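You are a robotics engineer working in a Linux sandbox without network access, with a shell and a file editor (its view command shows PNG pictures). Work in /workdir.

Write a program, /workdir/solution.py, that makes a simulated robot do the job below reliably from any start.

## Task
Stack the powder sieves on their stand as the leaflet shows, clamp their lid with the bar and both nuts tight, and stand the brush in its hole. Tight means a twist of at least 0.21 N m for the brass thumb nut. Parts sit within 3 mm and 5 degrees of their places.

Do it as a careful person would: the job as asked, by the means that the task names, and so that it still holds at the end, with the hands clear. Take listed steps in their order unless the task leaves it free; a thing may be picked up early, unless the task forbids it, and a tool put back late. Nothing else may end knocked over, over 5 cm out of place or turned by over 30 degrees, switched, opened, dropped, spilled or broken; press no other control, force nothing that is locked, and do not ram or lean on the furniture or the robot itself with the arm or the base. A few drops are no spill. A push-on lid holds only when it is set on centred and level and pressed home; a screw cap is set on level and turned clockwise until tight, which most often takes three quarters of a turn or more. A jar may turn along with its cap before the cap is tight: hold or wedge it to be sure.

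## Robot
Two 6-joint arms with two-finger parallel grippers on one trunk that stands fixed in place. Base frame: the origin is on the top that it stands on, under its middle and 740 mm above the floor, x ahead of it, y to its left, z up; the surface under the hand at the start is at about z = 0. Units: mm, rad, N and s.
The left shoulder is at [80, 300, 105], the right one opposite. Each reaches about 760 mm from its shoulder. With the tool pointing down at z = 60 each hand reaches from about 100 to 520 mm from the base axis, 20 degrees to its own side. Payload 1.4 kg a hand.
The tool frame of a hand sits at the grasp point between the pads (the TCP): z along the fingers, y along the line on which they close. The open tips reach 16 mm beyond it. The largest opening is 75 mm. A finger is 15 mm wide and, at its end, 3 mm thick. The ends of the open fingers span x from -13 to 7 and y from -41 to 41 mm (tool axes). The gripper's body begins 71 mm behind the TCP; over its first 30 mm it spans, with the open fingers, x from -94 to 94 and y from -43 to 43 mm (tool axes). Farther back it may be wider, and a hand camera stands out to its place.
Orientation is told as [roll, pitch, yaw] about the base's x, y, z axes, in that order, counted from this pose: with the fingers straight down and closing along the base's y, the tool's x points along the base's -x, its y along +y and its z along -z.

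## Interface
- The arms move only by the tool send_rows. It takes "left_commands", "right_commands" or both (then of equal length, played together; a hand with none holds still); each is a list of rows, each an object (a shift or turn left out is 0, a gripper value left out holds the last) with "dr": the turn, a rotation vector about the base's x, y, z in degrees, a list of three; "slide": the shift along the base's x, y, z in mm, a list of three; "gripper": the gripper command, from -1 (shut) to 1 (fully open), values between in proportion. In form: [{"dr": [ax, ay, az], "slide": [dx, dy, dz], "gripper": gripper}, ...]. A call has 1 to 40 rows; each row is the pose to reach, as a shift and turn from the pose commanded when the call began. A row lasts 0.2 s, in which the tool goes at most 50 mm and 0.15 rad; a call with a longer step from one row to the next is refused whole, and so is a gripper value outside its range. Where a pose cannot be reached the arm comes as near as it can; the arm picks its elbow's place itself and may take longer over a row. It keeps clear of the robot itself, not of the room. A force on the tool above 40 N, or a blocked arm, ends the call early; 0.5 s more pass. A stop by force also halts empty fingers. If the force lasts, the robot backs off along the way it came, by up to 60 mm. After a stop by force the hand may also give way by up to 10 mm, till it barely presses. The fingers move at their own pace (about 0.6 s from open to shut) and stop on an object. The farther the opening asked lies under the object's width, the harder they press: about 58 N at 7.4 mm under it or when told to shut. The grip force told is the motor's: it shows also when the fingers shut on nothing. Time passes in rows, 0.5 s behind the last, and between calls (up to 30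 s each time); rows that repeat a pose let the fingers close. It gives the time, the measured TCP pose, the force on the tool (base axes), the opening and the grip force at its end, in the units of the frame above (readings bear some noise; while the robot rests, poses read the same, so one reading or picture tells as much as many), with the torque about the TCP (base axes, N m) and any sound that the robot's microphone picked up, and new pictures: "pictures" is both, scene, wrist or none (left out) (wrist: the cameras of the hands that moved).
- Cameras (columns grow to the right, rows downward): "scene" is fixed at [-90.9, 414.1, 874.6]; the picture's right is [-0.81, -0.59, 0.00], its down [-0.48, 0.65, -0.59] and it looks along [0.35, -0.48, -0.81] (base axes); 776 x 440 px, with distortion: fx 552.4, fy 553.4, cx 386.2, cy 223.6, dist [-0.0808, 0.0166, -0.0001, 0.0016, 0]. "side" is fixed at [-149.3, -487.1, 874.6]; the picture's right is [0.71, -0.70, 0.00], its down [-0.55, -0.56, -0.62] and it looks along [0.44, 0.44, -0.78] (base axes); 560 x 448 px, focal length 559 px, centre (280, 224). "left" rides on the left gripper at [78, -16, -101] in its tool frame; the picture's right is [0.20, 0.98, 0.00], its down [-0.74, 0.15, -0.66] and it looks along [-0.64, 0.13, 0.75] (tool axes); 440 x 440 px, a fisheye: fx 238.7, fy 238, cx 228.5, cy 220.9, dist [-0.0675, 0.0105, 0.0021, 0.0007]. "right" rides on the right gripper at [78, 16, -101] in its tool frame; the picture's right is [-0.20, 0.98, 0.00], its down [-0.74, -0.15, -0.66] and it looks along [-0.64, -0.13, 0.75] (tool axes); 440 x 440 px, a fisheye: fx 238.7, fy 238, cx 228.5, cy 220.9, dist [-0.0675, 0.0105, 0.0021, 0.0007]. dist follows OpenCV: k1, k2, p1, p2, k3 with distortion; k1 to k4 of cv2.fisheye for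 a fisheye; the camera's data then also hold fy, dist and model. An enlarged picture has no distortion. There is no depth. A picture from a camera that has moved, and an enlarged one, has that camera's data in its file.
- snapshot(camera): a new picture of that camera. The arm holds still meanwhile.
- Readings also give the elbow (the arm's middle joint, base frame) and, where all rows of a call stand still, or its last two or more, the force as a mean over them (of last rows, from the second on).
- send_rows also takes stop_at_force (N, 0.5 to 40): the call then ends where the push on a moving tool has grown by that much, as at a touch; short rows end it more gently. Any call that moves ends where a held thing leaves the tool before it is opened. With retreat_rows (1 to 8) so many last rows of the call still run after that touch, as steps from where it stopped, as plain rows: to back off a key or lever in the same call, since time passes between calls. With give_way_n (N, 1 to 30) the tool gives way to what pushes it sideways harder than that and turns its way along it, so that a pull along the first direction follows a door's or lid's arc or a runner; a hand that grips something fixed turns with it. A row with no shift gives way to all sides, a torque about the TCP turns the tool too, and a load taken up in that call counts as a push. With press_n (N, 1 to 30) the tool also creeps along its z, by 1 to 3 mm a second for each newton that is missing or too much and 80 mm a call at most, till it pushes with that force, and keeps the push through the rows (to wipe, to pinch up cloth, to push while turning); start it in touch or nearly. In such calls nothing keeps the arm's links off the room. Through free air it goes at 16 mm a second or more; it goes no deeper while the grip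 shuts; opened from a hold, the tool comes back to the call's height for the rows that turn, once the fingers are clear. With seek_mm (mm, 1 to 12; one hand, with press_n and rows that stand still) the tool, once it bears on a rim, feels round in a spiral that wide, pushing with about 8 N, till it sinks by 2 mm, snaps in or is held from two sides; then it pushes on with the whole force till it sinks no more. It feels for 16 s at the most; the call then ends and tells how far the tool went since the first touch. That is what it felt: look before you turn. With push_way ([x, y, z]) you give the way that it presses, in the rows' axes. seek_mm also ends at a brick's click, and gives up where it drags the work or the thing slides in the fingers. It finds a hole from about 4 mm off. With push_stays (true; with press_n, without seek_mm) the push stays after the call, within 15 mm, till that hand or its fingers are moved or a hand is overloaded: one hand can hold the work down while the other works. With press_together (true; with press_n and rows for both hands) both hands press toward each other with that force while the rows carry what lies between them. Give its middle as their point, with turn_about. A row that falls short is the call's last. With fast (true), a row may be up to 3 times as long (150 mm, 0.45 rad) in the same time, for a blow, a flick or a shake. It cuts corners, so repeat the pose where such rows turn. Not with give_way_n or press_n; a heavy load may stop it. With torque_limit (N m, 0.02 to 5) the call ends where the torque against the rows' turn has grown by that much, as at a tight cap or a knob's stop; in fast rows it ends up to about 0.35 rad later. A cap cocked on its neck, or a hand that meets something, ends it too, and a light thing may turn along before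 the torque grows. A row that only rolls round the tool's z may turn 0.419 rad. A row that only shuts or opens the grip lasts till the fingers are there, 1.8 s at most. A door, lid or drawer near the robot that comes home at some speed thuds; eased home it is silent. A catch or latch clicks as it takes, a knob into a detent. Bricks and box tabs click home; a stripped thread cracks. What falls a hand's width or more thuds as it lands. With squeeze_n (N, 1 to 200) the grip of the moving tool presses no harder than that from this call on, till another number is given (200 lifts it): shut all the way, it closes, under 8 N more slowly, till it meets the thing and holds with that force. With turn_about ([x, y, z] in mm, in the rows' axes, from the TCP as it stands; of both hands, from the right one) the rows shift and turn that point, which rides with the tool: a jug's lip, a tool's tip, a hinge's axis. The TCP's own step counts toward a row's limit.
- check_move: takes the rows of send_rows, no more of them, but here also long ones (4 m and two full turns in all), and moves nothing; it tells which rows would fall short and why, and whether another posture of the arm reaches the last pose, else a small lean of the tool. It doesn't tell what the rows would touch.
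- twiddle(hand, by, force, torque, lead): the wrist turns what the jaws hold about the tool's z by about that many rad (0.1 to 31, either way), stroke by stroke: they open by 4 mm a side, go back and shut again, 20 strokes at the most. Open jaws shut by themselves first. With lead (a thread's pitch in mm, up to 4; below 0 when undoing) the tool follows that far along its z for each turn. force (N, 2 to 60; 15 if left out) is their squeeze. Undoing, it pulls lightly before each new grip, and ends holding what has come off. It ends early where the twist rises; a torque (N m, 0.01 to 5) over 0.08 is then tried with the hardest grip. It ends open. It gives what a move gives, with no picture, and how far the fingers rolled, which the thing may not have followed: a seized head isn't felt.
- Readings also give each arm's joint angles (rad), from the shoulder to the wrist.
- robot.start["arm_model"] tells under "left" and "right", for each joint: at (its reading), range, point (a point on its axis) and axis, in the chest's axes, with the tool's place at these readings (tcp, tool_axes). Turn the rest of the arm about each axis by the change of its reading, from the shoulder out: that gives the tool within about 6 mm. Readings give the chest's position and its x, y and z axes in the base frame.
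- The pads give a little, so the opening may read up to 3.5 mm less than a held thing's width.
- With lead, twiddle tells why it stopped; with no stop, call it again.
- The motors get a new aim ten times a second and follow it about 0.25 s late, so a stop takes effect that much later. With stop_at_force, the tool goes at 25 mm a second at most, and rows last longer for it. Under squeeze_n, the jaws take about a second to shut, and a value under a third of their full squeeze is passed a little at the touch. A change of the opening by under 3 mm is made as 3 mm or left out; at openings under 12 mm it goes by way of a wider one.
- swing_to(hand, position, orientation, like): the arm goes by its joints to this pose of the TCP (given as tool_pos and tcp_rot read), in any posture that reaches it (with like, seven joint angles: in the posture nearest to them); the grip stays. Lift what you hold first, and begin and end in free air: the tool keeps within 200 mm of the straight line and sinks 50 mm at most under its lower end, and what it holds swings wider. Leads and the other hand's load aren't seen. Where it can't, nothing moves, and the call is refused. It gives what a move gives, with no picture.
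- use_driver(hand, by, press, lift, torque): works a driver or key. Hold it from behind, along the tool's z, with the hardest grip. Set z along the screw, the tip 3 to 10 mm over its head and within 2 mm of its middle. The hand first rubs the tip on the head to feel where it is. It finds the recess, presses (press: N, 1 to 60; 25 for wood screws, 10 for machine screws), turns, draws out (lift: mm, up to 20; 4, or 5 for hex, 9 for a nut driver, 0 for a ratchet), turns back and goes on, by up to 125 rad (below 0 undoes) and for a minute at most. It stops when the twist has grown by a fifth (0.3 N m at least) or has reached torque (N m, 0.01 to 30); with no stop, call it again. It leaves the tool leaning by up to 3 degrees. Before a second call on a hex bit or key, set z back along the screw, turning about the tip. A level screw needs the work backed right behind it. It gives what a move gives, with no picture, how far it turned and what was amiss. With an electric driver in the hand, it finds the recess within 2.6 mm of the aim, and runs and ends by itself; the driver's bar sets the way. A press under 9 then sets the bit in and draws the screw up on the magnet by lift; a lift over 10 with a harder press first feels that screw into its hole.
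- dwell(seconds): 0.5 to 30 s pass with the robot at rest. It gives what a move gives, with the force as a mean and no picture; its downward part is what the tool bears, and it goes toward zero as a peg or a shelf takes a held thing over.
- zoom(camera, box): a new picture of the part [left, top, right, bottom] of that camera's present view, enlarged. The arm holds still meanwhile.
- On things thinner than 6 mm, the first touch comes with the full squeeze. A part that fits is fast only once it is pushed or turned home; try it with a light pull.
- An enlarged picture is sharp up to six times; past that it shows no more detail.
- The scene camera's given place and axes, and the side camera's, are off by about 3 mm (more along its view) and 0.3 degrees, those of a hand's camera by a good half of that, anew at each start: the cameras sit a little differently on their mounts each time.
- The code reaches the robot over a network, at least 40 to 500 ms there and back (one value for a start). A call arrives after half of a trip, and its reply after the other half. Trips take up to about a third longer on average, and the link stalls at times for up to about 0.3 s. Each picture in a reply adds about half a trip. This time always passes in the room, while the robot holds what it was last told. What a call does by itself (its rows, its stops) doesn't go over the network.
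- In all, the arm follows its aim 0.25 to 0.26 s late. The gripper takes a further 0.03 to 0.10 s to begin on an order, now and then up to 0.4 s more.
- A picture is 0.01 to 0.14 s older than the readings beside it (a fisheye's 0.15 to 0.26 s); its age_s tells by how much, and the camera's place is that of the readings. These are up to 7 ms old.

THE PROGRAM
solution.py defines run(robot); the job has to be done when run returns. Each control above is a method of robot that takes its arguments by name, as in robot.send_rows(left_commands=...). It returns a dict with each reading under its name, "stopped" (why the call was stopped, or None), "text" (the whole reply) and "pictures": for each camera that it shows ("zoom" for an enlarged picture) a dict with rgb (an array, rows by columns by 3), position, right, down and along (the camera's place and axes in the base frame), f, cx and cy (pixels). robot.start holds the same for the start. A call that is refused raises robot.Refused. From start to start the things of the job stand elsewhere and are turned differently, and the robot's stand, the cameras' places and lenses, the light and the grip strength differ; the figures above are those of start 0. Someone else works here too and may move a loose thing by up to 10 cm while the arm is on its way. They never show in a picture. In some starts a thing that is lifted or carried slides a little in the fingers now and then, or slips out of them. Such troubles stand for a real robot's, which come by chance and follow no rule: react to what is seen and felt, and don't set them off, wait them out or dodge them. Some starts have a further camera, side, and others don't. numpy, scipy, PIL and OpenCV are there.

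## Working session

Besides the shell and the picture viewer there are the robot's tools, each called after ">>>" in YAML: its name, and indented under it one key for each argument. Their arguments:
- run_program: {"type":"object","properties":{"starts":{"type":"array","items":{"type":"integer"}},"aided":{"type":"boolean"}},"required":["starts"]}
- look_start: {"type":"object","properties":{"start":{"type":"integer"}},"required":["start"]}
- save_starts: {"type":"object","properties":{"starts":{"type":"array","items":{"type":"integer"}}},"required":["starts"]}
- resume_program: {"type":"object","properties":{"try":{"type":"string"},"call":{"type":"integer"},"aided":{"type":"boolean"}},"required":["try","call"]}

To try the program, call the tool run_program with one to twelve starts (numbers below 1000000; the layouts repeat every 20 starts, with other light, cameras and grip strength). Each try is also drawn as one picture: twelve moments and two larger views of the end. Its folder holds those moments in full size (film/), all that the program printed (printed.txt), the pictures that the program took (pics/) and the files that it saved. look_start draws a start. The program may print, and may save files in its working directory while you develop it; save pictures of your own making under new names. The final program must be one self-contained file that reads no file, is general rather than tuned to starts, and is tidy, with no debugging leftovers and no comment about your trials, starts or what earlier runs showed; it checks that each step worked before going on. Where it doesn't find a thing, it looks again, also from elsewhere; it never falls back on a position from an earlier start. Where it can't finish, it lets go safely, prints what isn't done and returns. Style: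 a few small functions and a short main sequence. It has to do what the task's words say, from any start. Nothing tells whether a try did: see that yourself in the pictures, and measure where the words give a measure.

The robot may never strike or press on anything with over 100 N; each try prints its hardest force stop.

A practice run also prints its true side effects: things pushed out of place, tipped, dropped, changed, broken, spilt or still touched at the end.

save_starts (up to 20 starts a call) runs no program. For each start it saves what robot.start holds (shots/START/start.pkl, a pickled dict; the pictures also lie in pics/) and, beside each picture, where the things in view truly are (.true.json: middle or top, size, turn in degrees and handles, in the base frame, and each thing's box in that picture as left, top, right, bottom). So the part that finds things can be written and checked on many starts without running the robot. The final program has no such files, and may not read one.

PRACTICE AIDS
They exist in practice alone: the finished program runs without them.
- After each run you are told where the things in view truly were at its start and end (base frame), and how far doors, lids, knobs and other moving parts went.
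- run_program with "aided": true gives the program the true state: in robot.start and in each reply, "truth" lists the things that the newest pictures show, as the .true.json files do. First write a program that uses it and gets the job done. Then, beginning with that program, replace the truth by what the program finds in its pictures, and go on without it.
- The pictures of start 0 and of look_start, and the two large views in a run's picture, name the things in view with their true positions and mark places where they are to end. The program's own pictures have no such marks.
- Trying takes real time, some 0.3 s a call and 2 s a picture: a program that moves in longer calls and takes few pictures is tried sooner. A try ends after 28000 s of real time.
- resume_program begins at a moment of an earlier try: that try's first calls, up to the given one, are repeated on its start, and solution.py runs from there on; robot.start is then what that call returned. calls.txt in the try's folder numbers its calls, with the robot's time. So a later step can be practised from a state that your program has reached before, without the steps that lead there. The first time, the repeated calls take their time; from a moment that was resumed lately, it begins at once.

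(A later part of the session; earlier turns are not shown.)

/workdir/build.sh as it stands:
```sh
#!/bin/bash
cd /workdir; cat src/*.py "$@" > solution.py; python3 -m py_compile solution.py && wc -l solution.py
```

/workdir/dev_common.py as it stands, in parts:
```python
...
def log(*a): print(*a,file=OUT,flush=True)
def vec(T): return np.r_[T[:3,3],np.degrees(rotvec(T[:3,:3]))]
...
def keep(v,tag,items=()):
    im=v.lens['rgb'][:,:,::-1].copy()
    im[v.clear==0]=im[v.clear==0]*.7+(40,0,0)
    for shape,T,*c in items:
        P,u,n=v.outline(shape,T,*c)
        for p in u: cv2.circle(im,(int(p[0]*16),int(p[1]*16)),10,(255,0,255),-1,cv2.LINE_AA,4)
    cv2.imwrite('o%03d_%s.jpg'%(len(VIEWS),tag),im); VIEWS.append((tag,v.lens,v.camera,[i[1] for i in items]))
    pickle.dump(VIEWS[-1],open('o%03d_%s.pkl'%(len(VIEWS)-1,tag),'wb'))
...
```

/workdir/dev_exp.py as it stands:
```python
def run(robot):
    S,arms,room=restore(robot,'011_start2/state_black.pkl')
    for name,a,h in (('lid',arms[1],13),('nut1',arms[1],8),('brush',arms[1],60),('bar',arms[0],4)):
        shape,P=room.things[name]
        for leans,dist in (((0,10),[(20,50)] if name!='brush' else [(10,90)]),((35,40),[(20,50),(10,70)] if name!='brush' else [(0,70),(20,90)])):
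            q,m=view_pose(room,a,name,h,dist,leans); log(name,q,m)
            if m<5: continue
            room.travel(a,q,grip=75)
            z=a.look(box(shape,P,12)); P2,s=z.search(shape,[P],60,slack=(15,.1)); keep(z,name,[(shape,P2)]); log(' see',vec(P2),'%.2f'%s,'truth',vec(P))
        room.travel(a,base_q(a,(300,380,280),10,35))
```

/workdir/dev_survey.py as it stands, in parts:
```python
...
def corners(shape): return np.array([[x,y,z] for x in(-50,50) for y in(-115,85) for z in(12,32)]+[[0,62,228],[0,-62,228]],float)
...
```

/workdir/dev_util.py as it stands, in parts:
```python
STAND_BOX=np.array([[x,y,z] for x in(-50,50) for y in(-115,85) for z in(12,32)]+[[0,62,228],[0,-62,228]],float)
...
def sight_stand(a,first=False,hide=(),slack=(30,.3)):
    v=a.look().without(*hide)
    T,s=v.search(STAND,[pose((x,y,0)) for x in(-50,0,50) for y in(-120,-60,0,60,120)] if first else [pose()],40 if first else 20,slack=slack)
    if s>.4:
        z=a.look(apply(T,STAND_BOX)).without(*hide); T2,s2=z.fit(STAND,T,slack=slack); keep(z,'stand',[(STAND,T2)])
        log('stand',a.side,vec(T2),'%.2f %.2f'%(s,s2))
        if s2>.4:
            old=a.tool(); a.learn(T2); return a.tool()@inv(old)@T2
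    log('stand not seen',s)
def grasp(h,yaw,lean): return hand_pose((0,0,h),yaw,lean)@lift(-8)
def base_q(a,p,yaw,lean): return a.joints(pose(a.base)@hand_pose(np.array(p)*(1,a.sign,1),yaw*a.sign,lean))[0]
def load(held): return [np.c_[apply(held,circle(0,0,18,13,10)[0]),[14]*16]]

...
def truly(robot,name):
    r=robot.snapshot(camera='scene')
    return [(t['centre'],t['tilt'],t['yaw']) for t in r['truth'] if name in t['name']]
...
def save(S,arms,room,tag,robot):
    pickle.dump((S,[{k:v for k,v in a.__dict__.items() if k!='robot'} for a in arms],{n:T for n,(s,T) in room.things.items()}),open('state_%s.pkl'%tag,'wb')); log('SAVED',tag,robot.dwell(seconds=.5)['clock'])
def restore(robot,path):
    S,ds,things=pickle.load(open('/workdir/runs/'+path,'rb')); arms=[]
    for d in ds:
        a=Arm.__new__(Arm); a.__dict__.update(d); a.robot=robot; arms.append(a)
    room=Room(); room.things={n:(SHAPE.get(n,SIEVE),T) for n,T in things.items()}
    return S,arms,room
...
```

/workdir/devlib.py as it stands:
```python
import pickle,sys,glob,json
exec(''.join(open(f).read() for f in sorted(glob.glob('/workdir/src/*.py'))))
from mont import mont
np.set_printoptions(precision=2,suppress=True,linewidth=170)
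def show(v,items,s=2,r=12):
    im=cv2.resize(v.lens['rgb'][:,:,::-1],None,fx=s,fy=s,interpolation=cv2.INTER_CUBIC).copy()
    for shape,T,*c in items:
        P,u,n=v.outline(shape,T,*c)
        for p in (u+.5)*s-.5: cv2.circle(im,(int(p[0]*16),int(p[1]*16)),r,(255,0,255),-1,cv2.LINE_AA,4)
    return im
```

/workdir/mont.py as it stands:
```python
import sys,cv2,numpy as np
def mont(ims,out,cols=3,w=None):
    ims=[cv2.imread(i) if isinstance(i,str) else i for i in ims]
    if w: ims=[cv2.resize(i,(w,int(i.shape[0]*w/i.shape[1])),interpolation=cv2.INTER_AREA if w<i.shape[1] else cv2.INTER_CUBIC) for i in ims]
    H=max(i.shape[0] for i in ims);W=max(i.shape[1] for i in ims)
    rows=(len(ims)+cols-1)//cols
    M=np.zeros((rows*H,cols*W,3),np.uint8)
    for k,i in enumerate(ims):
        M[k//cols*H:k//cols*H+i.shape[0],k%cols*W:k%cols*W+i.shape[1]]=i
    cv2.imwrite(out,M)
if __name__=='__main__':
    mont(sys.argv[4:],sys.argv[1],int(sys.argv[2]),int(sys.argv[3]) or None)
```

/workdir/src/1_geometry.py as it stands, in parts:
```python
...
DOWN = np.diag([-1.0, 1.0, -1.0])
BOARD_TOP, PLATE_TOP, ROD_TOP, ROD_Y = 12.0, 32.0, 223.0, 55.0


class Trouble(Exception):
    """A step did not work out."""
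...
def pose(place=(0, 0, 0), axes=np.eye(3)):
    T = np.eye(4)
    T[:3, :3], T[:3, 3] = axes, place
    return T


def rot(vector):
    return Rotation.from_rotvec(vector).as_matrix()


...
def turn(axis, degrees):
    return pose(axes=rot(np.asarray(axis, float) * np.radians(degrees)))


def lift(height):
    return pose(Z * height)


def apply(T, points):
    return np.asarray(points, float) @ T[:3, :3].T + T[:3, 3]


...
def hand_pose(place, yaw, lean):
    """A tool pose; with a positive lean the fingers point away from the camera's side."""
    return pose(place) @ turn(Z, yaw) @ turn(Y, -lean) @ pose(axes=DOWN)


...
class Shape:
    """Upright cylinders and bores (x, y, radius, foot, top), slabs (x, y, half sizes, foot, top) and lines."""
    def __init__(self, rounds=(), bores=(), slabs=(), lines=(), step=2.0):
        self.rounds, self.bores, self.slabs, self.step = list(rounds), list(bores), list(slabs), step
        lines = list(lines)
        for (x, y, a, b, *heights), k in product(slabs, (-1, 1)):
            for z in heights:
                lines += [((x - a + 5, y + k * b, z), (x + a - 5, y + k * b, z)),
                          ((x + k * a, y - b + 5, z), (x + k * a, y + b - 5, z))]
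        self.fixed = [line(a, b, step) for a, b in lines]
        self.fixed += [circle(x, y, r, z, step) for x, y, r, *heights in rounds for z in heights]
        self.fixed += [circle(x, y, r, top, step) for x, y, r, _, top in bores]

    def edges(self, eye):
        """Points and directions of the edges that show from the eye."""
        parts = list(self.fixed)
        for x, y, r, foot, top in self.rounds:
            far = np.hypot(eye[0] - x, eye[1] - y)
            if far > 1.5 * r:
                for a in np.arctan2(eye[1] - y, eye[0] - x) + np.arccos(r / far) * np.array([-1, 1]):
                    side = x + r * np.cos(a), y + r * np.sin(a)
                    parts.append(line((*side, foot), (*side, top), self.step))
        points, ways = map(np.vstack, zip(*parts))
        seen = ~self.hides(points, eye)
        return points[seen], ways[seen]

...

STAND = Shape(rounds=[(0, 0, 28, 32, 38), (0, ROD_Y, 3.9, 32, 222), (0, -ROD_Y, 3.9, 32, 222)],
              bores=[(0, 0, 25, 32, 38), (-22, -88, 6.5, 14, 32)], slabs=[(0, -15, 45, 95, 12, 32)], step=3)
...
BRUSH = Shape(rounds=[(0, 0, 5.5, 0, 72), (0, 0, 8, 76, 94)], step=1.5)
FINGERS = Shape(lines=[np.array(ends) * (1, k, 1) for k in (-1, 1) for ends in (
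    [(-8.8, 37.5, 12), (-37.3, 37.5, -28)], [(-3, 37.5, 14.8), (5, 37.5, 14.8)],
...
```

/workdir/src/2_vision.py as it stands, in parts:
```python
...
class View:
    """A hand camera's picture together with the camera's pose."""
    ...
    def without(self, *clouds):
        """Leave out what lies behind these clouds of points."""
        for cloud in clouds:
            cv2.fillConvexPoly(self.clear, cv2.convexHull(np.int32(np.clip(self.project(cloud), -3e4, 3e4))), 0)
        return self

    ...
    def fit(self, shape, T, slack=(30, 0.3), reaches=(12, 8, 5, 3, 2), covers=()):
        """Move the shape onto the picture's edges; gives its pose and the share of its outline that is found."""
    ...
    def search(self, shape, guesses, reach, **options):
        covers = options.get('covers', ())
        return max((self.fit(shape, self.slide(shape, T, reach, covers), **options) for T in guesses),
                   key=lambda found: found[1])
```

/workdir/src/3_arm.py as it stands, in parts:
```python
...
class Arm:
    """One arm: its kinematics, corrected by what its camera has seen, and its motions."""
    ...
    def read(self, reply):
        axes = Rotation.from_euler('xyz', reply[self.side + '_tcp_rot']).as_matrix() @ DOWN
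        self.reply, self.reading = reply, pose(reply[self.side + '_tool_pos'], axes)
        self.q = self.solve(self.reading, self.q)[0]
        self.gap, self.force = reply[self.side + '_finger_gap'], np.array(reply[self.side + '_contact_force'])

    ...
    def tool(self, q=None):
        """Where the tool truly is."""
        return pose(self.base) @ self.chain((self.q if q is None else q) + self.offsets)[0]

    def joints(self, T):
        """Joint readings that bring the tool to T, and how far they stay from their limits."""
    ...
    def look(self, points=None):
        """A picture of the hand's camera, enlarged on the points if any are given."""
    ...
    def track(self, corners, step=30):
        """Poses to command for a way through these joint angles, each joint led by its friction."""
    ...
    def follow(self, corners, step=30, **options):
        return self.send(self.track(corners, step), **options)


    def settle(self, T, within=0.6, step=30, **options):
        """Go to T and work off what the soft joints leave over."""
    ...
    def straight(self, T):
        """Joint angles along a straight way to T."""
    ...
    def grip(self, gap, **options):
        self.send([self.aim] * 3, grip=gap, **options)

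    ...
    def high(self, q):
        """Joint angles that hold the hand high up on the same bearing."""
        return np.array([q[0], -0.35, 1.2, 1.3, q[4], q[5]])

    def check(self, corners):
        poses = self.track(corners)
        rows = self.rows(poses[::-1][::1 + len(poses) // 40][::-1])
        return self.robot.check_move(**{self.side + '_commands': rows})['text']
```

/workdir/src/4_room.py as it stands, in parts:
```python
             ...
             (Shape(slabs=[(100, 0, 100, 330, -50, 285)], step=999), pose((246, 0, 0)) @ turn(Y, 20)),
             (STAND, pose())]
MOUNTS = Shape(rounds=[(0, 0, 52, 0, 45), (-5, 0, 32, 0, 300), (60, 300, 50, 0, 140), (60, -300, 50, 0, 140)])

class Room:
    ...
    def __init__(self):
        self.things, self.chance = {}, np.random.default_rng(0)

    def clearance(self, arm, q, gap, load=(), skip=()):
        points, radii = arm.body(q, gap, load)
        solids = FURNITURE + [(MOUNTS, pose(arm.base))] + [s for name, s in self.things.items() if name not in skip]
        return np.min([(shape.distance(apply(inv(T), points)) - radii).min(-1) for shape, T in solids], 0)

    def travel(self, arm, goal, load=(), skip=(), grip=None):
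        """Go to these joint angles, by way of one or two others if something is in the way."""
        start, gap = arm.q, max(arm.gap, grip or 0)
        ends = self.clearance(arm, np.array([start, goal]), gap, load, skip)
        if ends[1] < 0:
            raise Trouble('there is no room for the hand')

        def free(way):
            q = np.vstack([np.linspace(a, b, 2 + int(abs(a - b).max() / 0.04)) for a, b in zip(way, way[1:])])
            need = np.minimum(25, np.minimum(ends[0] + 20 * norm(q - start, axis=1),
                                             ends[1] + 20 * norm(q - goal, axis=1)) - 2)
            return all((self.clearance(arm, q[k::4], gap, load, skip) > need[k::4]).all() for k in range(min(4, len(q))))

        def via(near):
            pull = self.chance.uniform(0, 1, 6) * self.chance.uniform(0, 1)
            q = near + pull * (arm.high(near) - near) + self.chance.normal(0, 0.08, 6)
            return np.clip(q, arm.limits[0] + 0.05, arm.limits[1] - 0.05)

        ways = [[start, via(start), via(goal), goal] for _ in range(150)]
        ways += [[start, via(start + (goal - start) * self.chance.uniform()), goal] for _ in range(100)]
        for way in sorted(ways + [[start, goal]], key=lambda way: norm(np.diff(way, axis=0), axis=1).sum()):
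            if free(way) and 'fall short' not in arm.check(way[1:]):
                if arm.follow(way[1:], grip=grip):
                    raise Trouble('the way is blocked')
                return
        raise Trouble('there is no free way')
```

>>> resume_program:
  try: "011_start2"
  call: 430
  aided: true

```text
start 2: the program crashed; ended at 488 s after 140 calls; force stops 0; side effects: none; picture: runs/012_start2/film.png
truly, at the start (base frame, mm): steel sieve pan middle [208.0, -171.0, 25.0], turned 29.0 degrees; white powder sieve middle [155.0, 148.0, 13.0], turned 101.0 degrees; blue powder sieve middle [335.0, -288.0, 25.0], turned -66.0 degrees; yellow powder sieve middle [361.0, 337.0, 21.0], turned -82.0 degrees; green powder sieve middle [340.0, -160.0, 25.0], turned -90.0 degrees; red powder sieve middle [230.0, 269.0, 25.0], turned 81.0 degrees; black powder sieve middle [441.0, 20.0, 25.0], turned 86.0 degrees; sieve lid middle [181.0, -320.0, 20.0], turned -70.0 degrees; clamp bar middle [420.0, 220.0, 28.0], turned -90.0 degrees; sieve brush middle [420.0, -258.0, 61.0], turned -90.0 degrees; brass thumb nut middle [402.0, -124.0, 20.0], turned 89.0 degrees; brass thumb nut middle [493.0, -53.0, 20.0], turned -63.0 degrees; cream work board middle [350.0, 10.0, 17.0], turned -90.0 degrees; sieve stand middle [280.0, 10.0, 117.0], turned -90.0 degrees; divider middle [315.0, -600.0, 34.0], turned 0.0 degrees; slotted block middle [315.0, -600.0, 10.0], turned 0.0 degrees
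truly, at the end (base frame, mm): steel sieve pan middle [280.0, 25.0, 47.0], turned 44.0 degrees; white powder sieve middle [280.0, 25.0, 67.0], turned 121.0 degrees; blue powder sieve middle [281.0, 25.0, 87.0], turned -29.0 degrees; yellow powder sieve middle [280.0, 25.0, 107.0], turned -145.0 degrees; green powder sieve middle [280.0, 25.0, 127.0], turned -74.0 degrees; red powder sieve middle [280.0, 26.0, 147.0], turned 34.0 degrees; black powder sieve middle [279.0, 26.0, 167.0], turned 118.0 degrees; sieve lid middle [181.0, -320.0, 20.0], turned -70.0 degrees; clamp bar middle [420.0, 220.0, 28.0], turned -90.0 degrees; sieve brush middle [420.0, -258.0, 61.0], turned -90.0 degrees; brass thumb nut middle [402.0, -124.0, 20.0], turned 89.0 degrees; brass thumb nut middle [493.0, -53.0, 20.0], turned -63.0 degrees; divider middle [315.0, -600.0, 34.0], turned 0.0 degrees; slotted block middle [315.0, -600.0, 10.0], turned 0.0 degrees; sieve stand middle [280.0, 10.0, 117.0], turned -90.0 degrees; cream work board middle [350.0, 10.0, 17.0], turned -90.0 degrees
Traceback (most recent call last):
  File "solution.py", line 582, in run
    room.travel(a,q,grip=75)
    ~~~~~~~~~~~^^^^^^^^^^^^^
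  File "solution.py", line 497, in travel
    raise Trouble('there is no free way')
<run_path>.Trouble: there is no free way
```

```bash
cd /workdir; R=$(ls -d runs/* | tail -1); echo $R; cat $R/log.txt; python3 mont.py v/a.png 4 440 $R/pics/*zoom.png
```

```text
runs/012_start2
lid [-0.51 -0.41  2.36  1.19  1.59  0.82] 25.0
 see [-103.79 -345.89   -1.72   14.79  -10.47   -3.48] 0.67 truth [ -99.   -340.77    7.71   19.      0.      0.  ]
lid [-0.72 -0.55  2.44  1.39  0.99 -1.79] 10.132290245724143
```

View /workdir/v/a.png

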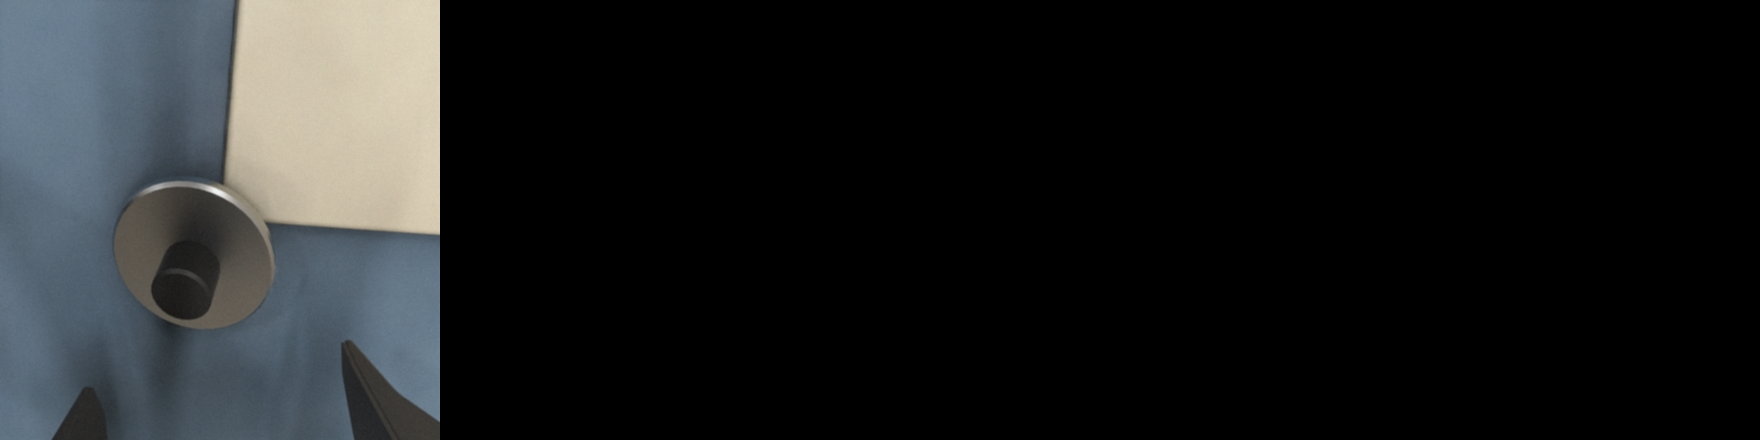

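```bash
cd /workdir && python3 - <<'E'
s=open('dev_exp.py').read()
s=s.replace("            room.travel(a,q,grip=75)\n","            t=a.check([q])\n            if 'fall short' in t: log(t)\n            try: room.travel(a,q,grip=75)\n            except Trouble as e: log(e); continue\n")
open('dev_exp.py','w').write(s)
E
./build.sh dev_common.py dev_util.py dev_exp.py; cat > last.sh <<'E'
#!/bin/bash
ls -d /workdir/runs/* | tail -1
E
chmod +x last.sh
```

```text
587 solution.py
```

>>> resume_program:
  try: "011_start2"
  call: 430
  aided: true

```text
start 2: the program ran to its end; ended at 525 s after 174 calls; force stops 0; side effects: none; picture: runs/013_start2/film.png
truly, at the start (base frame, mm): steel sieve pan middle [208.0, -171.0, 25.0], turned 29.0 degrees; white powder sieve middle [155.0, 148.0, 13.0], turned 101.0 degrees; blue powder sieve middle [335.0, -288.0, 25.0], turned -66.0 degrees; yellow powder sieve middle [361.0, 337.0, 21.0], turned -82.0 degrees; green powder sieve middle [340.0, -160.0, 25.0], turned -90.0 degrees; red powder sieve middle [230.0, 269.0, 25.0], turned 81.0 degrees; black powder sieve middle [441.0, 20.0, 25.0], turned 86.0 degrees; sieve lid middle [181.0, -320.0, 20.0], turned -70.0 degrees; clamp bar middle [420.0, 220.0, 28.0], turned -90.0 degrees; sieve brush middle [420.0, -258.0, 61.0], turned -90.0 degrees; brass thumb nut middle [402.0, -124.0, 20.0], turned 89.0 degrees; brass thumb nut middle [493.0, -53.0, 20.0], turned -63.0 degrees; cream work board middle [350.0, 10.0, 17.0], turned -90.0 degrees; sieve stand middle [280.0, 10.0, 117.0], turned -90.0 degrees; divider middle [315.0, -600.0, 34.0], turned 0.0 degrees; slotted block middle [315.0, -600.0, 10.0], turned 0.0 degrees
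truly, at the end (base frame, mm): steel sieve pan middle [280.0, 25.0, 47.0], turned 44.0 degrees; white powder sieve middle [280.0, 25.0, 67.0], turned 121.0 degrees; blue powder sieve middle [281.0, 25.0, 87.0], turned -29.0 degrees; yellow powder sieve middle [280.0, 25.0, 107.0], turned -145.0 degrees; green powder sieve middle [280.0, 25.0, 127.0], turned -74.0 degrees; red powder sieve middle [280.0, 26.0, 147.0], turned 34.0 degrees; black powder sieve middle [279.0, 26.0, 167.0], turned 118.0 degrees; sieve lid middle [181.0, -320.0, 20.0], turned -70.0 degrees; clamp bar middle [420.0, 220.0, 28.0], turned -90.0 degrees; sieve brush middle [420.0, -258.0, 61.0], turned -90.0 degrees; brass thumb nut middle [402.0, -124.0, 20.0], turned 89.0 degrees; brass thumb nut middle [493.0, -53.0, 20.0], turned -63.0 degrees; divider middle [315.0, -600.0, 34.0], turned 0.0 degrees; slotted block middle [315.0, -600.0, 10.0], turned 0.0 degrees; sieve stand middle [280.0, 10.0, 117.0], turned -90.0 degrees
```

```bash
cd /workdir; R=$(./last.sh); echo $R; cut -c1-700 $R/log.txt; python3 mont.py v/a.png 4 440 $R/pics/*zoom.png
```

```text
/workdir/runs/013_start2
lid [-0.51 -0.41  2.36  1.19  1.59  0.82] 25.0
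 see [-104.48 -345.74   -1.64   14.85  -10.37   -3.52] 0.66 truth [ -99.   -340.77    7.71   19.      0.      0.  ]
lid [-0.72 -0.55  2.44  1.39  0.99 -1.79] 10.132290245724143
right hand would fall short: row 7, 8, 9, 10, 11, 12, 13, 14, 15, 16, 17, 18, 19, 20, 21, 22, 23, 24 (row 7: the arm would meet the robot's body; short by 2.0 mm and 0.07 rad; no clear posture reaches the last pose from here; it does with the tool turned by [-0.087, 0.227, 0.105] rad about the base axes)
there is no free way
nut1 [0.31 0.43 1.5  1.21 1.59 1.64] 25.0
 see [ 118.94 -152.74    4.8    -0.87   -0.38   -0.3 ] 0.58 truth [ 122. -149.   12.    0.    0.    0.]
nut1 [0.58 0.1  1.98 0.53 1.9  0.51] 25.0
 see [ 121.23 -150.53    9.28   -0.52    0.18   -0.45] 0.60 truth [ 122. -149.   12.    0.    0.    0.]
brush [0.12 0.38 1.19 1.4  1.61 0.14] 13.4845563880158
 see [ 136.01 -288.61    4.41   -0.48    1.73   -0.69] 0.33 truth [ 140.  -283.    12.5    0.     0.     0. ]
brush [0.39 0.23 1.56 1.26 2.19 1.43] 25.0
 see [ 134.42 -281.59   26.29   -5.38   -1.53   -1.04] 0.34 truth [ 140.  -283.    12.5    0.     0.     0. ]
bar [ 0.38  0.3   1.64  1.15  1.55 -1.63] 25.0
 see [138.04 195.82  18.07  -0.61   1.58  -0.49] 0.88 truth [140. 195.  24.   0.   0.   0.]
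bar [ 0.01  0.32  1.63  1.14  0.94 -1.48] 25.0
 see [136.79 193.07  17.84   0.15   0.24  -0.25] 0.75 truth [140. 195.  24.   0.   0.   0.]
```

View /workdir/v/a.png

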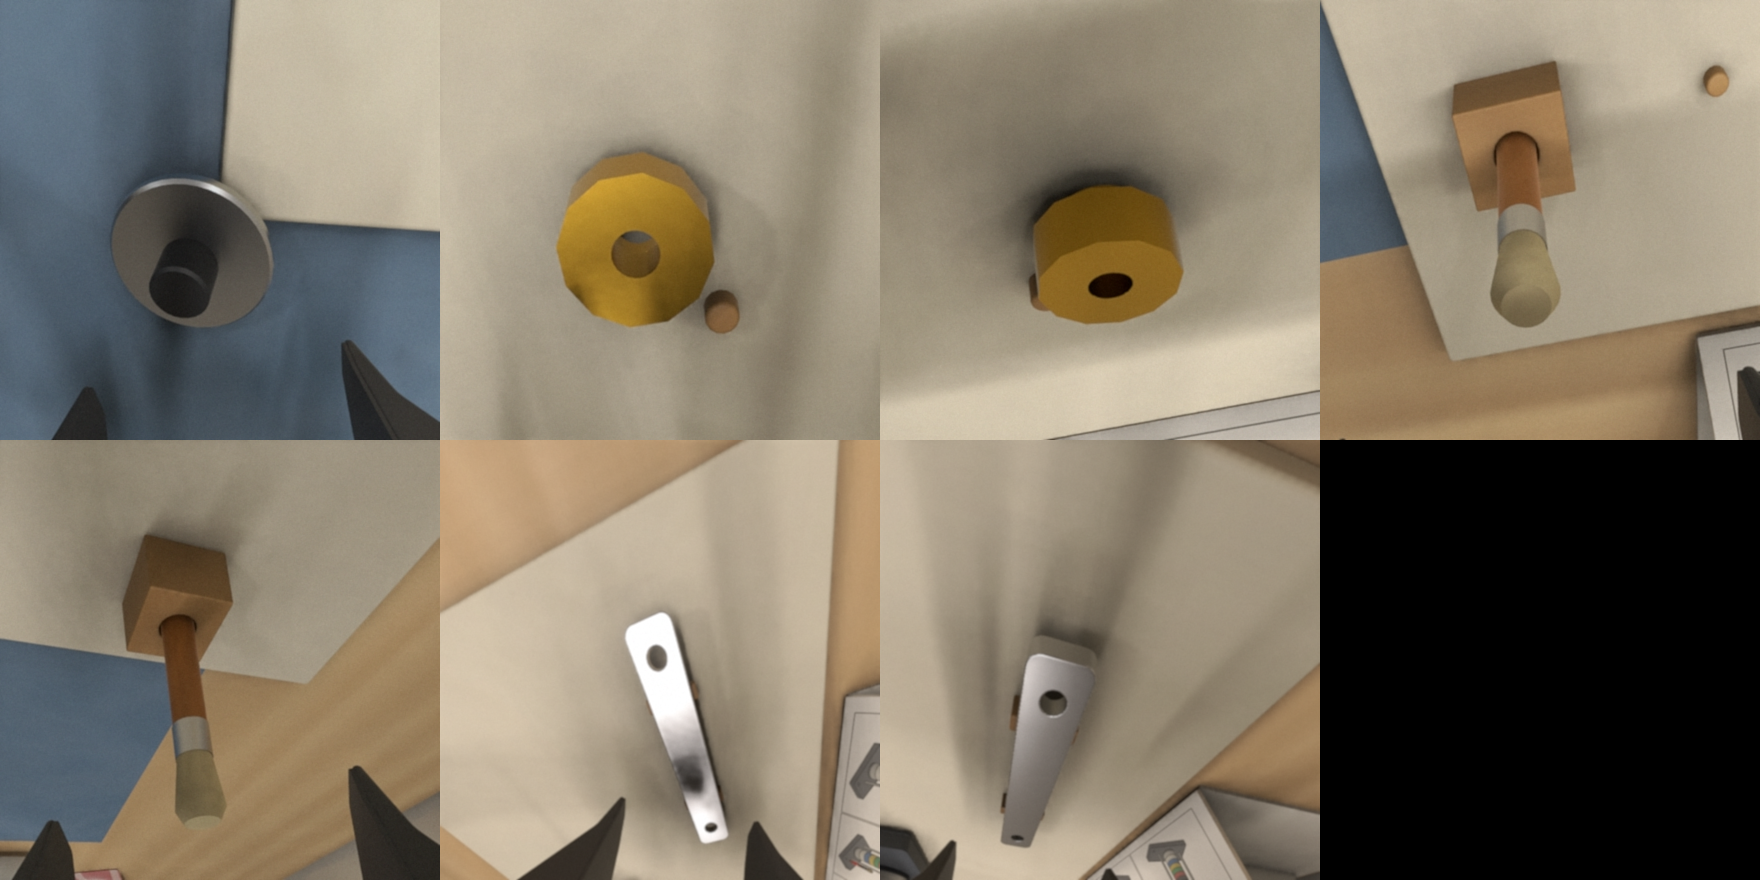

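```bash
cd /workdir && cat > dims.py <<'E'
from devlib import *
from scipy.optimize import minimize
def views(pat):
    out=[]
    for f in sorted(glob.glob(pat)):
        tag,lens,cam,Ts=pickle.load(open(f,'rb')); out.append([View(lens,cam),Ts[0]])
    return out
def tune(build,x0,vs,steps=(1,.5,.25,.1),slack=(30,.3)):
    x=np.array(x0,float)
    def score(x,upd=False):
        sh=build(*x); tot=0
        for v in vs:
            T,s=v[0].fit(sh,v[1],reaches=(8,5,3,2) if upd else (4,2,2),slack=slack); tot+=s
            if upd: v[1]=T
        return tot/len(vs)
    for st in steps:
        best=score(x,True)
        for rep in range(3):
            ch=False
            for i in range(len(x)):
                for d in (st,-st):
                    y=x.copy(); y[i]+=d; s=score(y)
                    if s>best+1e-4: best,x,ch=s,y,True; break
            if not ch: break
    print(x,'%.3f'%score(x,True)); return x
if __name__=='__main__':
    vs=views('runs/011_start2/o00[0-3]_stand.pkl')
    x=tune(lambda ro,ri,h,rr,top,hx,hy,hr:Shape(rounds=[(0,0,ro,32,h),(0,55,rr,32,top),(0,-55,rr,32,top)],bores=[(0,0,ri,32,h),(hx,hy,hr,14,32)],slabs=[(0,-15,45,95,12,32)],step=3),[28,25,39,3.9,222,-22,-88,6.5],vs)
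    vs=views('runs/011_start2/o*_[gbyr]*[enwd].pkl'); vs=[v for v in vs][:6]; print(len(vs))
    x=tune(lambda ri,h,rf:Shape(rounds=[(0,0,28,h,26),(0,0,rf,0,h)],bores=[(0,0,ri,6,26)]),[25,6,23.5],vs)
    vs=views('runs/013_start2/o*lid.pkl')
    x=tune(lambda a,r,t:Shape(rounds=[(0,0,28,6,a),(0,0,r,a,t)],step=1),[10,10,25],vs)
    ims=[show(vs[0][0],[(Shape(rounds=[(0,0,28,6,x[0]),(0,0,x[1],x[0],x[2])],step=1),vs[0][1])],1,8)]
    vs=views('runs/013_start2/o*bar.pkl')
    x=tune(lambda r,y:Shape(slabs=[(0,0,12,70,0,8)],bores=[(0,y,r,0,8),(0,-y,r,0,8)],step=1),[5.2,55],vs)
    vs=views('runs/013_start2/o*nut1.pkl')
    x=tune(lambda r,b:Shape(rounds=[(0,0,r,0,16)],bores=[(0,0,b,0,16)],step=1),[13.8,4.2],vs)
    ims+=[show(v[0],[(Shape(rounds=[(0,0,x[0],0,16)],bores=[(0,0,x[1],0,16)],step=1),v[1])],1,8) for v in vs[1:]]
    vs=views('runs/013_start2/o*brush.pkl')
    B=Shape(slabs=[(0,0,15,15,0,22)],bores=[(0,0,6.5,0,22)],step=1)
    for v in vs:
        v[1]=v[0].search(B,[pose((140,-283,z)) for z in (0,6,12)],60,slack=(15,.1))[0]; print(vec(v[1]) if 0 else v[1][:3,3])
    x=tune(lambda a,b:Shape(slabs=[(0,0,a,a,0,22)],bores=[(0,0,b,0,22)],step=1),[15,6.5],vs)
    ims+=[show(v[0],[(Shape(slabs=[(0,0,x[0],x[0],0,22)],rounds=[(0,0,5.5,22,60),(0,0,6,60,72),(0,0,8.5,90,91),(0,0,5,96,97)],step=1.5),v[1])],1,8) for v in vs]
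    mont(ims,'v/a.png',4,480)
E
time python3 dims.py
```

```text
[ 27.15  26.35  36.85   3.9  220.75 -22.   -88.1    6.25] 0.735
6
[24.9  5.7 21.5] 0.750
[ 9.4  10.25 24.9 ] 0.766
[ 4.95 55.25] 0.824
[13.65  4.3 ] 0.630
[ 136.46 -286.99    6.08]
[ 138.05 -288.12    7.89]
[16.25  6.5 ] 0.632
real	0m8.958s
user	0m8.938s
sys	0m0.120s
```

View /workdir/v/a.png

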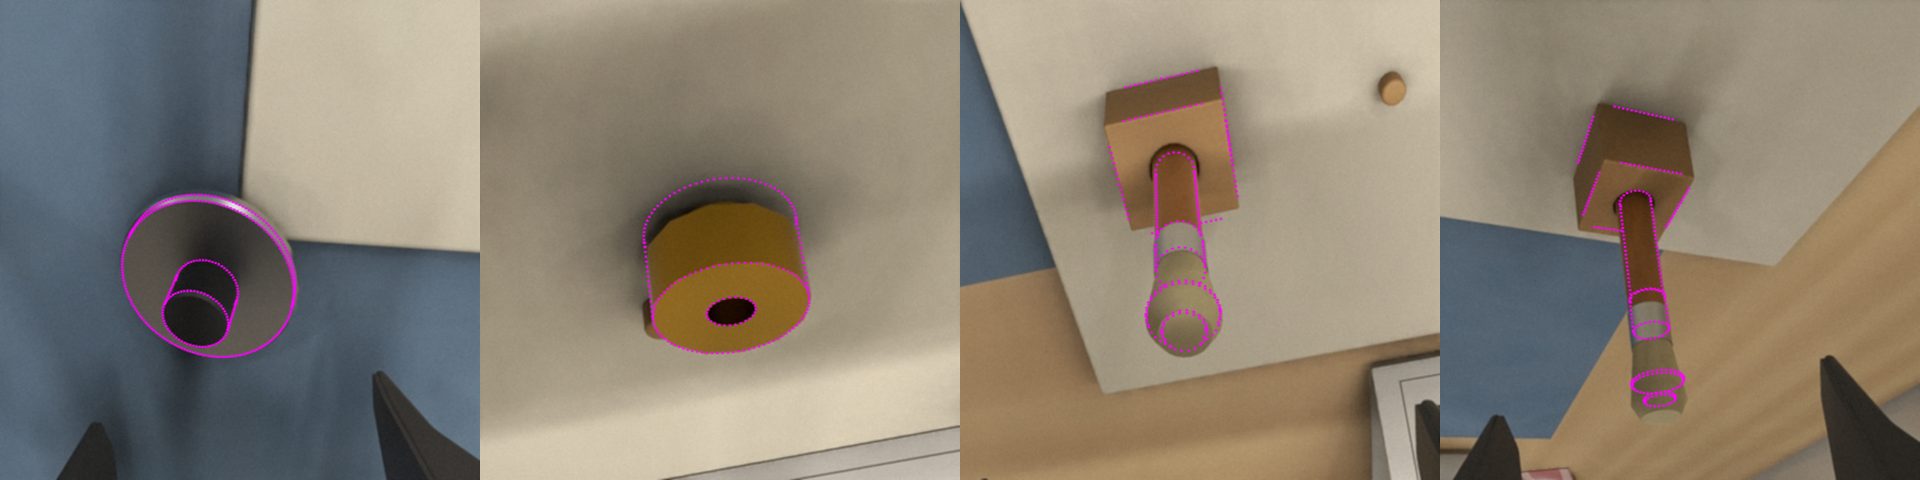

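```bash
cd /workdir && cat > t8.py <<'E'
from devlib import *
class R: start=pickle.load(open('shots/0/start.pkl','rb'))
a=Arm(R,'left'); a.base=np.zeros(3)
print('bar: max bottom z (margin .04)')
zs=np.arange(180,301,5)
for x,y in ((230,125),(230,75),(280,125),(280,75),(280,25),(280,-25),(280,-75),(230,-75)):
  for off in (0,30):
    s=''
    for lean in (20,30,35,40,45,50,55,60):
        q,m=a.joints([hand_pose((x,y+off,z+5),-90,lean)@lift(-11) for z in zs]); ok=m>0.04
        s+=' %2d:%3s'%(lean,zs[ok].max() if ok.any() else '-')
    print(x,'%4d'%y,off,s)
print('nut: yaw range at z=236')
ys=np.arange(-170,100,5)
for x,y in ((230,180),(230,70),(280,180),(280,130),(280,80),(280,30),(280,20),(230,20),(230,130),(280,-30)):
    s=''
    for lean in (20,25,30,35,40,45,50,60):
        q,m=a.joints([hand_pose((x,y,236),yw,lean)@lift(-11) for yw in ys]); ok=m>0.04
        s+=' %2d:%4s..%3s'%(lean,ys[ok].min() if ok.any() else '-',ys[ok].max() if ok.any() else '-')
    print(x,'%4d'%y,s)
E
python3 t8.py
```

```text
bar: max bottom z (margin .04)
230  125 0  20:205 30:230 35:240 40:250 45:265 50:270 55:280 60:290
230  125 30  20:195 30:210 35:220 40:225 45:225 50:225 55:225 60:215
230   75 0  20:215 30:250 35:270 40:285 45:300 50:300 55:300 60:300
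230   75 30  20:210 30:240 35:255 40:270 45:280 50:295 55:300 60:300
280  125 0  20:200 30:220 35:235 40:245 45:255 50:265 55:270 60:280
280  125 30  20:190 30:210 35:215 40:220 45:225 50:225 55:225 60:225
280   75 0  20:205 30:240 35:255 40:270 45:290 50:300 55:300 60:300
280   75 30  20:205 30:230 35:245 40:255 45:270 50:285 55:295 60:300
280   25 0  20:205 30:245 35:265 40:285 45:300 50:300 55:300 60:300
280   25 30  20:205 30:245 35:260 40:280 45:300 50:300 55:300 60:300
280  -25 0  20:195 30:240 35:265 40:290 45:300 50:300 55:300 60:300
280  -25 30  20:205 30:245 35:265 40:290 45:300 50:300 55:300 60:300
280  -75 0  20:  - 30:230 35:255 40:280 45:300 50:300 55:300 60:300
280  -75 30  20:190 30:240 35:260 40:285 45:300 50:300 55:300 60:300
230  -75 0  20:195 30:245 35:270 40:300 45:300 50:300 55:300 60:300
230  -75 30  20:205 30:255 35:280 40:300 45:300 50:300 55:300 60:300
nut: yaw range at z=236
230  180  20:   -..  - 25: -60..-10 30: -70..  0 35: -75..  5 40: -75..  5 45: -80.. 10 50: -80.. 10 60: -75..  5
230   70  20: -70..-35 25: -90..-15 30:-100.. -5 35:-105.. -5 40:-105..  0 45:-110..  0 50:-110..  5 60:-110..  5
280  180  20: -40..-15 25: -65..  5 30: -70.. 15 35: -75.. 20 40: -80.. 20 45: -80.. 25 50: -80.. 25 60: -80.. 25
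280  130  20: -55..-20 25: -75..  0 30: -85.. 10 35: -90.. 15 40: -90.. 15 45: -90.. 15 50: -95.. 20 60: -95.. 20
280   80  20: -60..-30 25: -85.. -5 30: -90..  0 35: -95..  5 40:-100.. 10 45:-100.. 10 50:-105.. 15 60:-105.. 15
280   30  20:   -..  - 25: -85..-15 30: -95.. -5 35:-105..  0 40:-105..  5 45:-110..  5 50:-110.. 10 60:-110.. 10
280   20  20:   -..  - 25: -85..-20 30: -95.. -5 35:-105..  0 40:-105..  5 45:-110..  5 50:-110.. 10 60:-115.. 10
230   20  20: -70..-50 25: -95..-20 30:-105..-10 35:-110.. -5 40:-115.. -5 45:-115..  0 50:-120..  0 60:-120..  0
230  130  20: -55..-35 25: -80..-10 30: -85.. -5 35: -90..  0 40: -95..  5 45: -95..  5 50: -95..  5 60: -95..  5
280  -30  20:   -..  - 25: -75..-35 30: -95..-15 35:-105..-10 40:-110.. -5 45:-115..  0 50:-115..  5 60:-120..  5
```

```bash
cd /workdir && python3 - <<'E'
s=open('src/1_geometry.py').read()
a=s.index('STAND = Shape'); b=s.index('FINGERS = ')
s=s[:a]+'''def stand_shape(top=40):
    """The stand with a stack of this height on its seat."""
    return Shape(rounds=[(0, 0, 28, PLATE_TOP, top)] + [(0, y, 3.9, PLATE_TOP, ROD_TOP - 1.2) for y in (-ROD_Y, ROD_Y)],
                 bores=[(0, 0, 25, top - 6, top), (*BRUSH_HOLE[:2], 6.3, BRUSH_HOLE[2], PLATE_TOP)],
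                 slabs=[(0, -15, 45, 95, BOARD_TOP, PLATE_TOP)], step=3)


STAND = stand_shape()
SIEVE = Shape(rounds=[(0, 0, 28, 6, 26)], bores=[(0, 0, 25, 6, 26)])
LID = Shape(rounds=[(0, 0, 28, 6, 9.6), (0, 0, 10, 10, 25)])
NUT = Shape(rounds=[(0, 0, 13.7, 4, 16)], bores=[(0, 0, 4.3, 0, 16)], step=1)
BAR = Shape(slabs=[(0, 0, 12, 70, 0, 8)], bores=[(0, ROD_Y, 5, 0, 8), (0, -ROD_Y, 5, 0, 8)], step=1.5)
BRUSH = Shape(rounds=[(0, 0, 5.4, 0, 61), (0, 0, 5.7, 61, 72)], step=1.5)
'''+s[b:]
s=s.replace("ROD_Y = 12.0, 32.0, 223.0, 55.0\n","ROD_Y = 12.0, 32.0, 223.0, 55.0\nSEAT, PITCH, BRUSH_HOLE = 34.0, 20.0, (-22.0, -88.0, 14.0)\n")
s=s.replace('''    def edges(self, eye):''','''        self.points = np.vstack([points for points, _ in self.fixed])

    def box(self, T, margin):
        return apply(T, list(product(*zip(self.points.min(0) - margin, self.points.max(0) + margin))))

    def edges(self, eye):''').replace("for x, y, r, _, top in bores]\n\n        self.points","for x, y, r, _, top in bores]\n        self.points")
open('src/1_geometry.py','w').write(s)
s=open('src/4_room.py').read()
s=s.replace(''',
             (STAND, pose())]''',']')
s=s.replace("self.things, self.chance = {}, np.random.default_rng(0)","self.things, self.chance = {'stand': (STAND, pose())}, np.random.default_rng(0)")
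s=s.replace("(0, 0, 52, 0, 45), (-5, 0, 32, 0, 300), (60, 300, 50, 0, 140), (60, -300, 50, 0, 140)","(0, 0, 58, 0, 50), (-5, 0, 40, 0, 300), (60, 300, 58, 0, 150), (60, -300, 58, 0, 150)")
s=s.replace("        if ends[1] < 0:\n","        if ends[1] < 0 or not arm.can_reach(goal):\n")
open('src/4_room.py','w').write(s)
s=open('src/3_arm.py').read()
a=s.index('    def check(')
s=s[:a]+'''    def check(self, corners):
        """The robot's own word on whether it can go this way."""
        poses = self.track(corners)
        rows = self.rows(poses[::-1][::1 + len(poses) // 40][::-1])
        return self.robot.check_move(**{self.side + '_commands': rows})['text']

    def can_reach(self, *corners):
        return 'fall short' not in self.check([self.high(self.q), self.high(corners[0]), *corners])
'''
open('src/3_arm.py','w').write(s)
E
cat > dev_job.py <<'E'

from collections import namedtuple
Kind = namedtuple('Kind', 'shape height point free hold gaps leans yaws')
ROUND = range(-180, 180, 15)
KINDS = {'sieve': Kind(SIEVE, 26, (-3, 0, 1.5), 24, 75, (30, 40), (5, 12, 20, 28, 35), ROUND),
         'lid': Kind(LID, 21, (0, 0, 10), 42, 0, (16, 23), (5, 15, 25, 30, 35, 40), ROUND),
         'bar': Kind(BAR, 5, (0, 0, 10), 46, 0, (20, 26), (20, 30, 35, 40, 45), (-90, 90)),
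         'nut': Kind(NUT, 12, (0, 0, 10), 50, 0, (24, 30), (5, 15, 25, 30, 35, 40), ROUND),
         'brush': Kind(BRUSH, 52, (0, 0, 9), 36, 0, (7, 14), (45, 52, 60), ROUND)}
def kind_of(name): return KINDS.get(name.rstrip('12'), KINDS['sieve'])
def grasp(kind, yaw, lean): return hand_pose((0, 0, kind.height), yaw, lean) @ pose(-np.array(kind.point))
def load_of(kind, held): return [np.pad(apply(held, kind.shape.points[::4]), ((0, 0), (0, 1)))]

def ease(room, arm, name, poses, gap):
    """How easily the hand takes each row of these poses: its least room and joint margin."""
    q, margin = arm.joints(poses)
    merit = margin.min(1) * 120
    good = merit > 0
    if good.any():
        merit[good] = np.minimum(merit[good], room.clearance(arm, q[good], gap, skip=[name]).min(1) + 5)
    return merit

def plan(room, arms, name, start, goal, way, yaws=None):
    kind, options = kind_of(name), []
    for arm, lean in product(arms, kind.leans):
        grasps = np.array([grasp(kind, yaw, lean) for yaw in kind.yaws])
        ends = grasps if yaws is None else np.array([grasp(kind, yaw, lean) for yaw in yaws])
        put = ease(room, arm, name, np.array([pose(off) @ goal @ ends for off in way]).swapaxes(0, 1), kind.free if kind.hold == 0 else 36)
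        if put.max() > 0:
            take = ease(room, arm, name, np.array([start @ lift(h) @ grasps for h in (0, 45)]).swapaxes(0, 1), max(kind.free, 36))
            for i in np.argsort(-take)[:3]:
                worst = min(take[i], put.max())
                options.append((min(worst, 14) + 0.05 * (min(take[i], 40) + min(put.max(), 40)), arm, grasps[i], (yaws or kind.yaws)[put.argmax()], lean, kind.yaws[i], take[i], put.max()))
    for merit, arm, *rest in sorted(options, key=lambda o: -o[0])[:8]:
        if merit > 4 and arm.can_reach(*arm.joints([start @ lift(45) @ rest[0], start @ rest[0]])[0]):
            log('plan', name, '%.1f' % merit, arm.side, rest[1:]); return arm, *rest[:2]

def sight(room, arm, hide=(), slack=(30, .3)):
    shape = room.things['stand'][0]
    v = arm.look().without(*hide); T, s = v.search(shape, [pose()], 20, slack=slack)
    z = arm.look(apply(T, STAND_BOX)).without(*hide); T, s2 = z.fit(shape, T, slack=slack); keep(z, 'stand', [(shape, T)])
    log('  stand', arm.side, vec(T), '%.2f %.2f' % (s, s2))
    if s2 < .4: raise Trouble('stand not seen')
    return T

def see(arm, name, T, margin, slack):
    shape = kind_of(name).shape
    z = arm.look(shape.box(T, margin)); T2, s = z.search(shape, [T], 3 * margin, slack=slack); keep(z, name, [(shape, T2)])
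    log('  see', name, vec(inv(T) @ T2), '%.2f' % s, 'at', T2[:3, 3]); return T2

def take(room, arm, name, rel):
    kind = kind_of(name); P = room.things[name][1]
    room.travel(arm, arm.joints(P @ lift(45) @ rel)[0], grip=kind.free)
    for h in (45, 22):
        arm.settle(P @ lift(h) @ rel, 1.0); P = see(arm, name, P, 15, (15, .15))
    arm.settle(P @ lift(20) @ rel, .7); arm.settle(P @ rel, 1.0, step=8); arm.grip(kind.hold); log('  gap', arm.gap)
    held = inv(arm.tool()) @ P
    arm.follow(arm.straight(lift(40) @ arm.tool()), 15); del room.things[name]
    return inv(arm.tool()) @ see(arm, name, arm.tool() @ held, 6, (4, .05))

def hand_for(held, T, yaw):
    up = held[:3, 2]; A = hand_pose((0, 0, 0), yaw, np.degrees(np.arctan2(-up[0], -up[2])))
    return T @ pose(-(A @ held)[:3, 3]) @ A
def cloud(arm, name, held): return [apply(arm.tool() @ held, kind_of(name).shape.points)]
def park(room, a): room.travel(a, base_q(a, (300, 380, 280), 10, 35))
def side_look(room, arms, a, name, held):
    b = arms[a is arms[0]]
    T = pose(a.base) @ hand_pose((270, 120 * a.sign, 225), -50 * a.sign, 35)
    room.travel(a, a.joints(T)[0], load_of(kind_of(name), held))
    room.travel(b, base_q(b, (270, 150, 200), -55, 38)); keep(b.look(kind_of(name).shape.box(a.tool() @ held, 25)), 'side'); park(room, b)
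E
cat > dev_exp.py <<'E'
def run(robot):
    S,arms,room=restore(robot,'011_start2/state_black.pkl'); room.things['stand']=(stand_shape(180),pose())
    room.things['lid']=(LID,pose((-101,-343,2))@pose(axes=rot(np.radians([14.8,-10.4,0]))))
    name='lid'; goal=lift(174); way=[(-70,0,14),(0,0,14),(0,0,0)]; kind=kind_of(name)
    p=plan(room,arms,name,room.things[name][1],goal,way)
    if p is None:
        spot=pose((-55,-150,12)); a,rel,yaw=plan(room,arms,name,room.things[name][1],spot,[(0,0,40),(0,0,0)])
        held=take(room,a,name,rel); room.travel(a,a.joints(hand_for(held,lift(40)@spot,yaw))[0],load_of(kind,held))
        r=a.follow(a.straight(hand_for(held,lift(-12)@spot,yaw)),3,stop_at_force=8); log('touch',r,(a.tool()@held)[:3,3],a.force,truly(robot,'lid')); room.things[name]=(LID,a.tool()@held)
        a.grip(kind.free); a.follow(a.straight(lift(40)@a.tool())); park(room,a)
        p=plan(room,arms,name,room.things[name][1],goal,way)
    a,rel,yaw=p; held=take(room,a,name,rel); side_look(room,arms,a,name,held)
    room.travel(a,a.joints(hand_for(held,pose(way[0])@goal,yaw))[0],load_of(kind,held))
    for off in way[:2]:
        St=sight(room,a,cloud(a,name,held)); a.settle(hand_for(held,St@pose(off)@goal,yaw),.7,step=10)
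    St=sight(room,a,cloud(a,name,held)); held=inv(a.tool())@see(a,name,a.tool()@held,6,(4,.05))
    a.settle(hand_for(held,St@lift(9)@goal,yaw),.4,step=6)
    a.follow(a.straight(hand_for(held,St@lift(-1)@goal,yaw)),2); log(' down',vec(inv(St@goal)@a.tool()@held),a.force,truly(robot,'lid'))
    a.grip(kind.free); a.follow(a.straight(lift(14)@a.tool()),8); a.follow(a.straight(pose((-60,0,0))@a.tool()),15); room.things[name]=(LID,goal); log(truly(robot,'lid'))
    park(room,a); save(S,arms,room,name,robot)
    name='bar'; goal=lift(200); way=[(0,0,32),(0,0,0)]; kind=kind_of(name)
    a,rel,yaw=plan(room,arms,name,room.things[name][1],goal,way); held=take(room,a,name,rel)
    def bar_hand(T):
        return max((T@turn(Z,k)@inv(held) for k in (0,180)),key=lambda H:(H[:3,:3]*hand_pose((0,0,0),yaw,35)[:3,:3]).sum())
    room.travel(a,a.joints(bar_hand(lift(38)@goal))[0],load_of(kind,held))
    for h in (32,27):
        St=sight(room,a,cloud(a,name,held)); held=inv(a.tool())@see(a,name,a.tool()@held,6,(4,.05)); a.settle(bar_hand(St@lift(h)@goal),.4,step=6)
    keep(a.look(BAR.box(a.tool()@held,10)),'hover',[(STAND,St)])
    for h in (18,10,-1):
        r=a.follow(a.straight(bar_hand(St@lift(h)@goal)),2,stop_at_force=10); log(' down',r,vec(inv(St@goal)@a.tool()@held),a.force,truly(robot,'bar'),truly(robot,'stand'))
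    a.grip(kind.free); a.follow(a.straight(lift(25)@a.tool()),8); room.things[name]=(BAR,goal); log(truly(robot,'bar'))
    keep(a.look(BAR.box(a.tool()@held,30)),'after'); park(room,a); save(S,arms,room,name,robot)
E
./build.sh dev_common.py dev_util.py dev_job.py dev_exp.py
```

```text
690 solution.py
```

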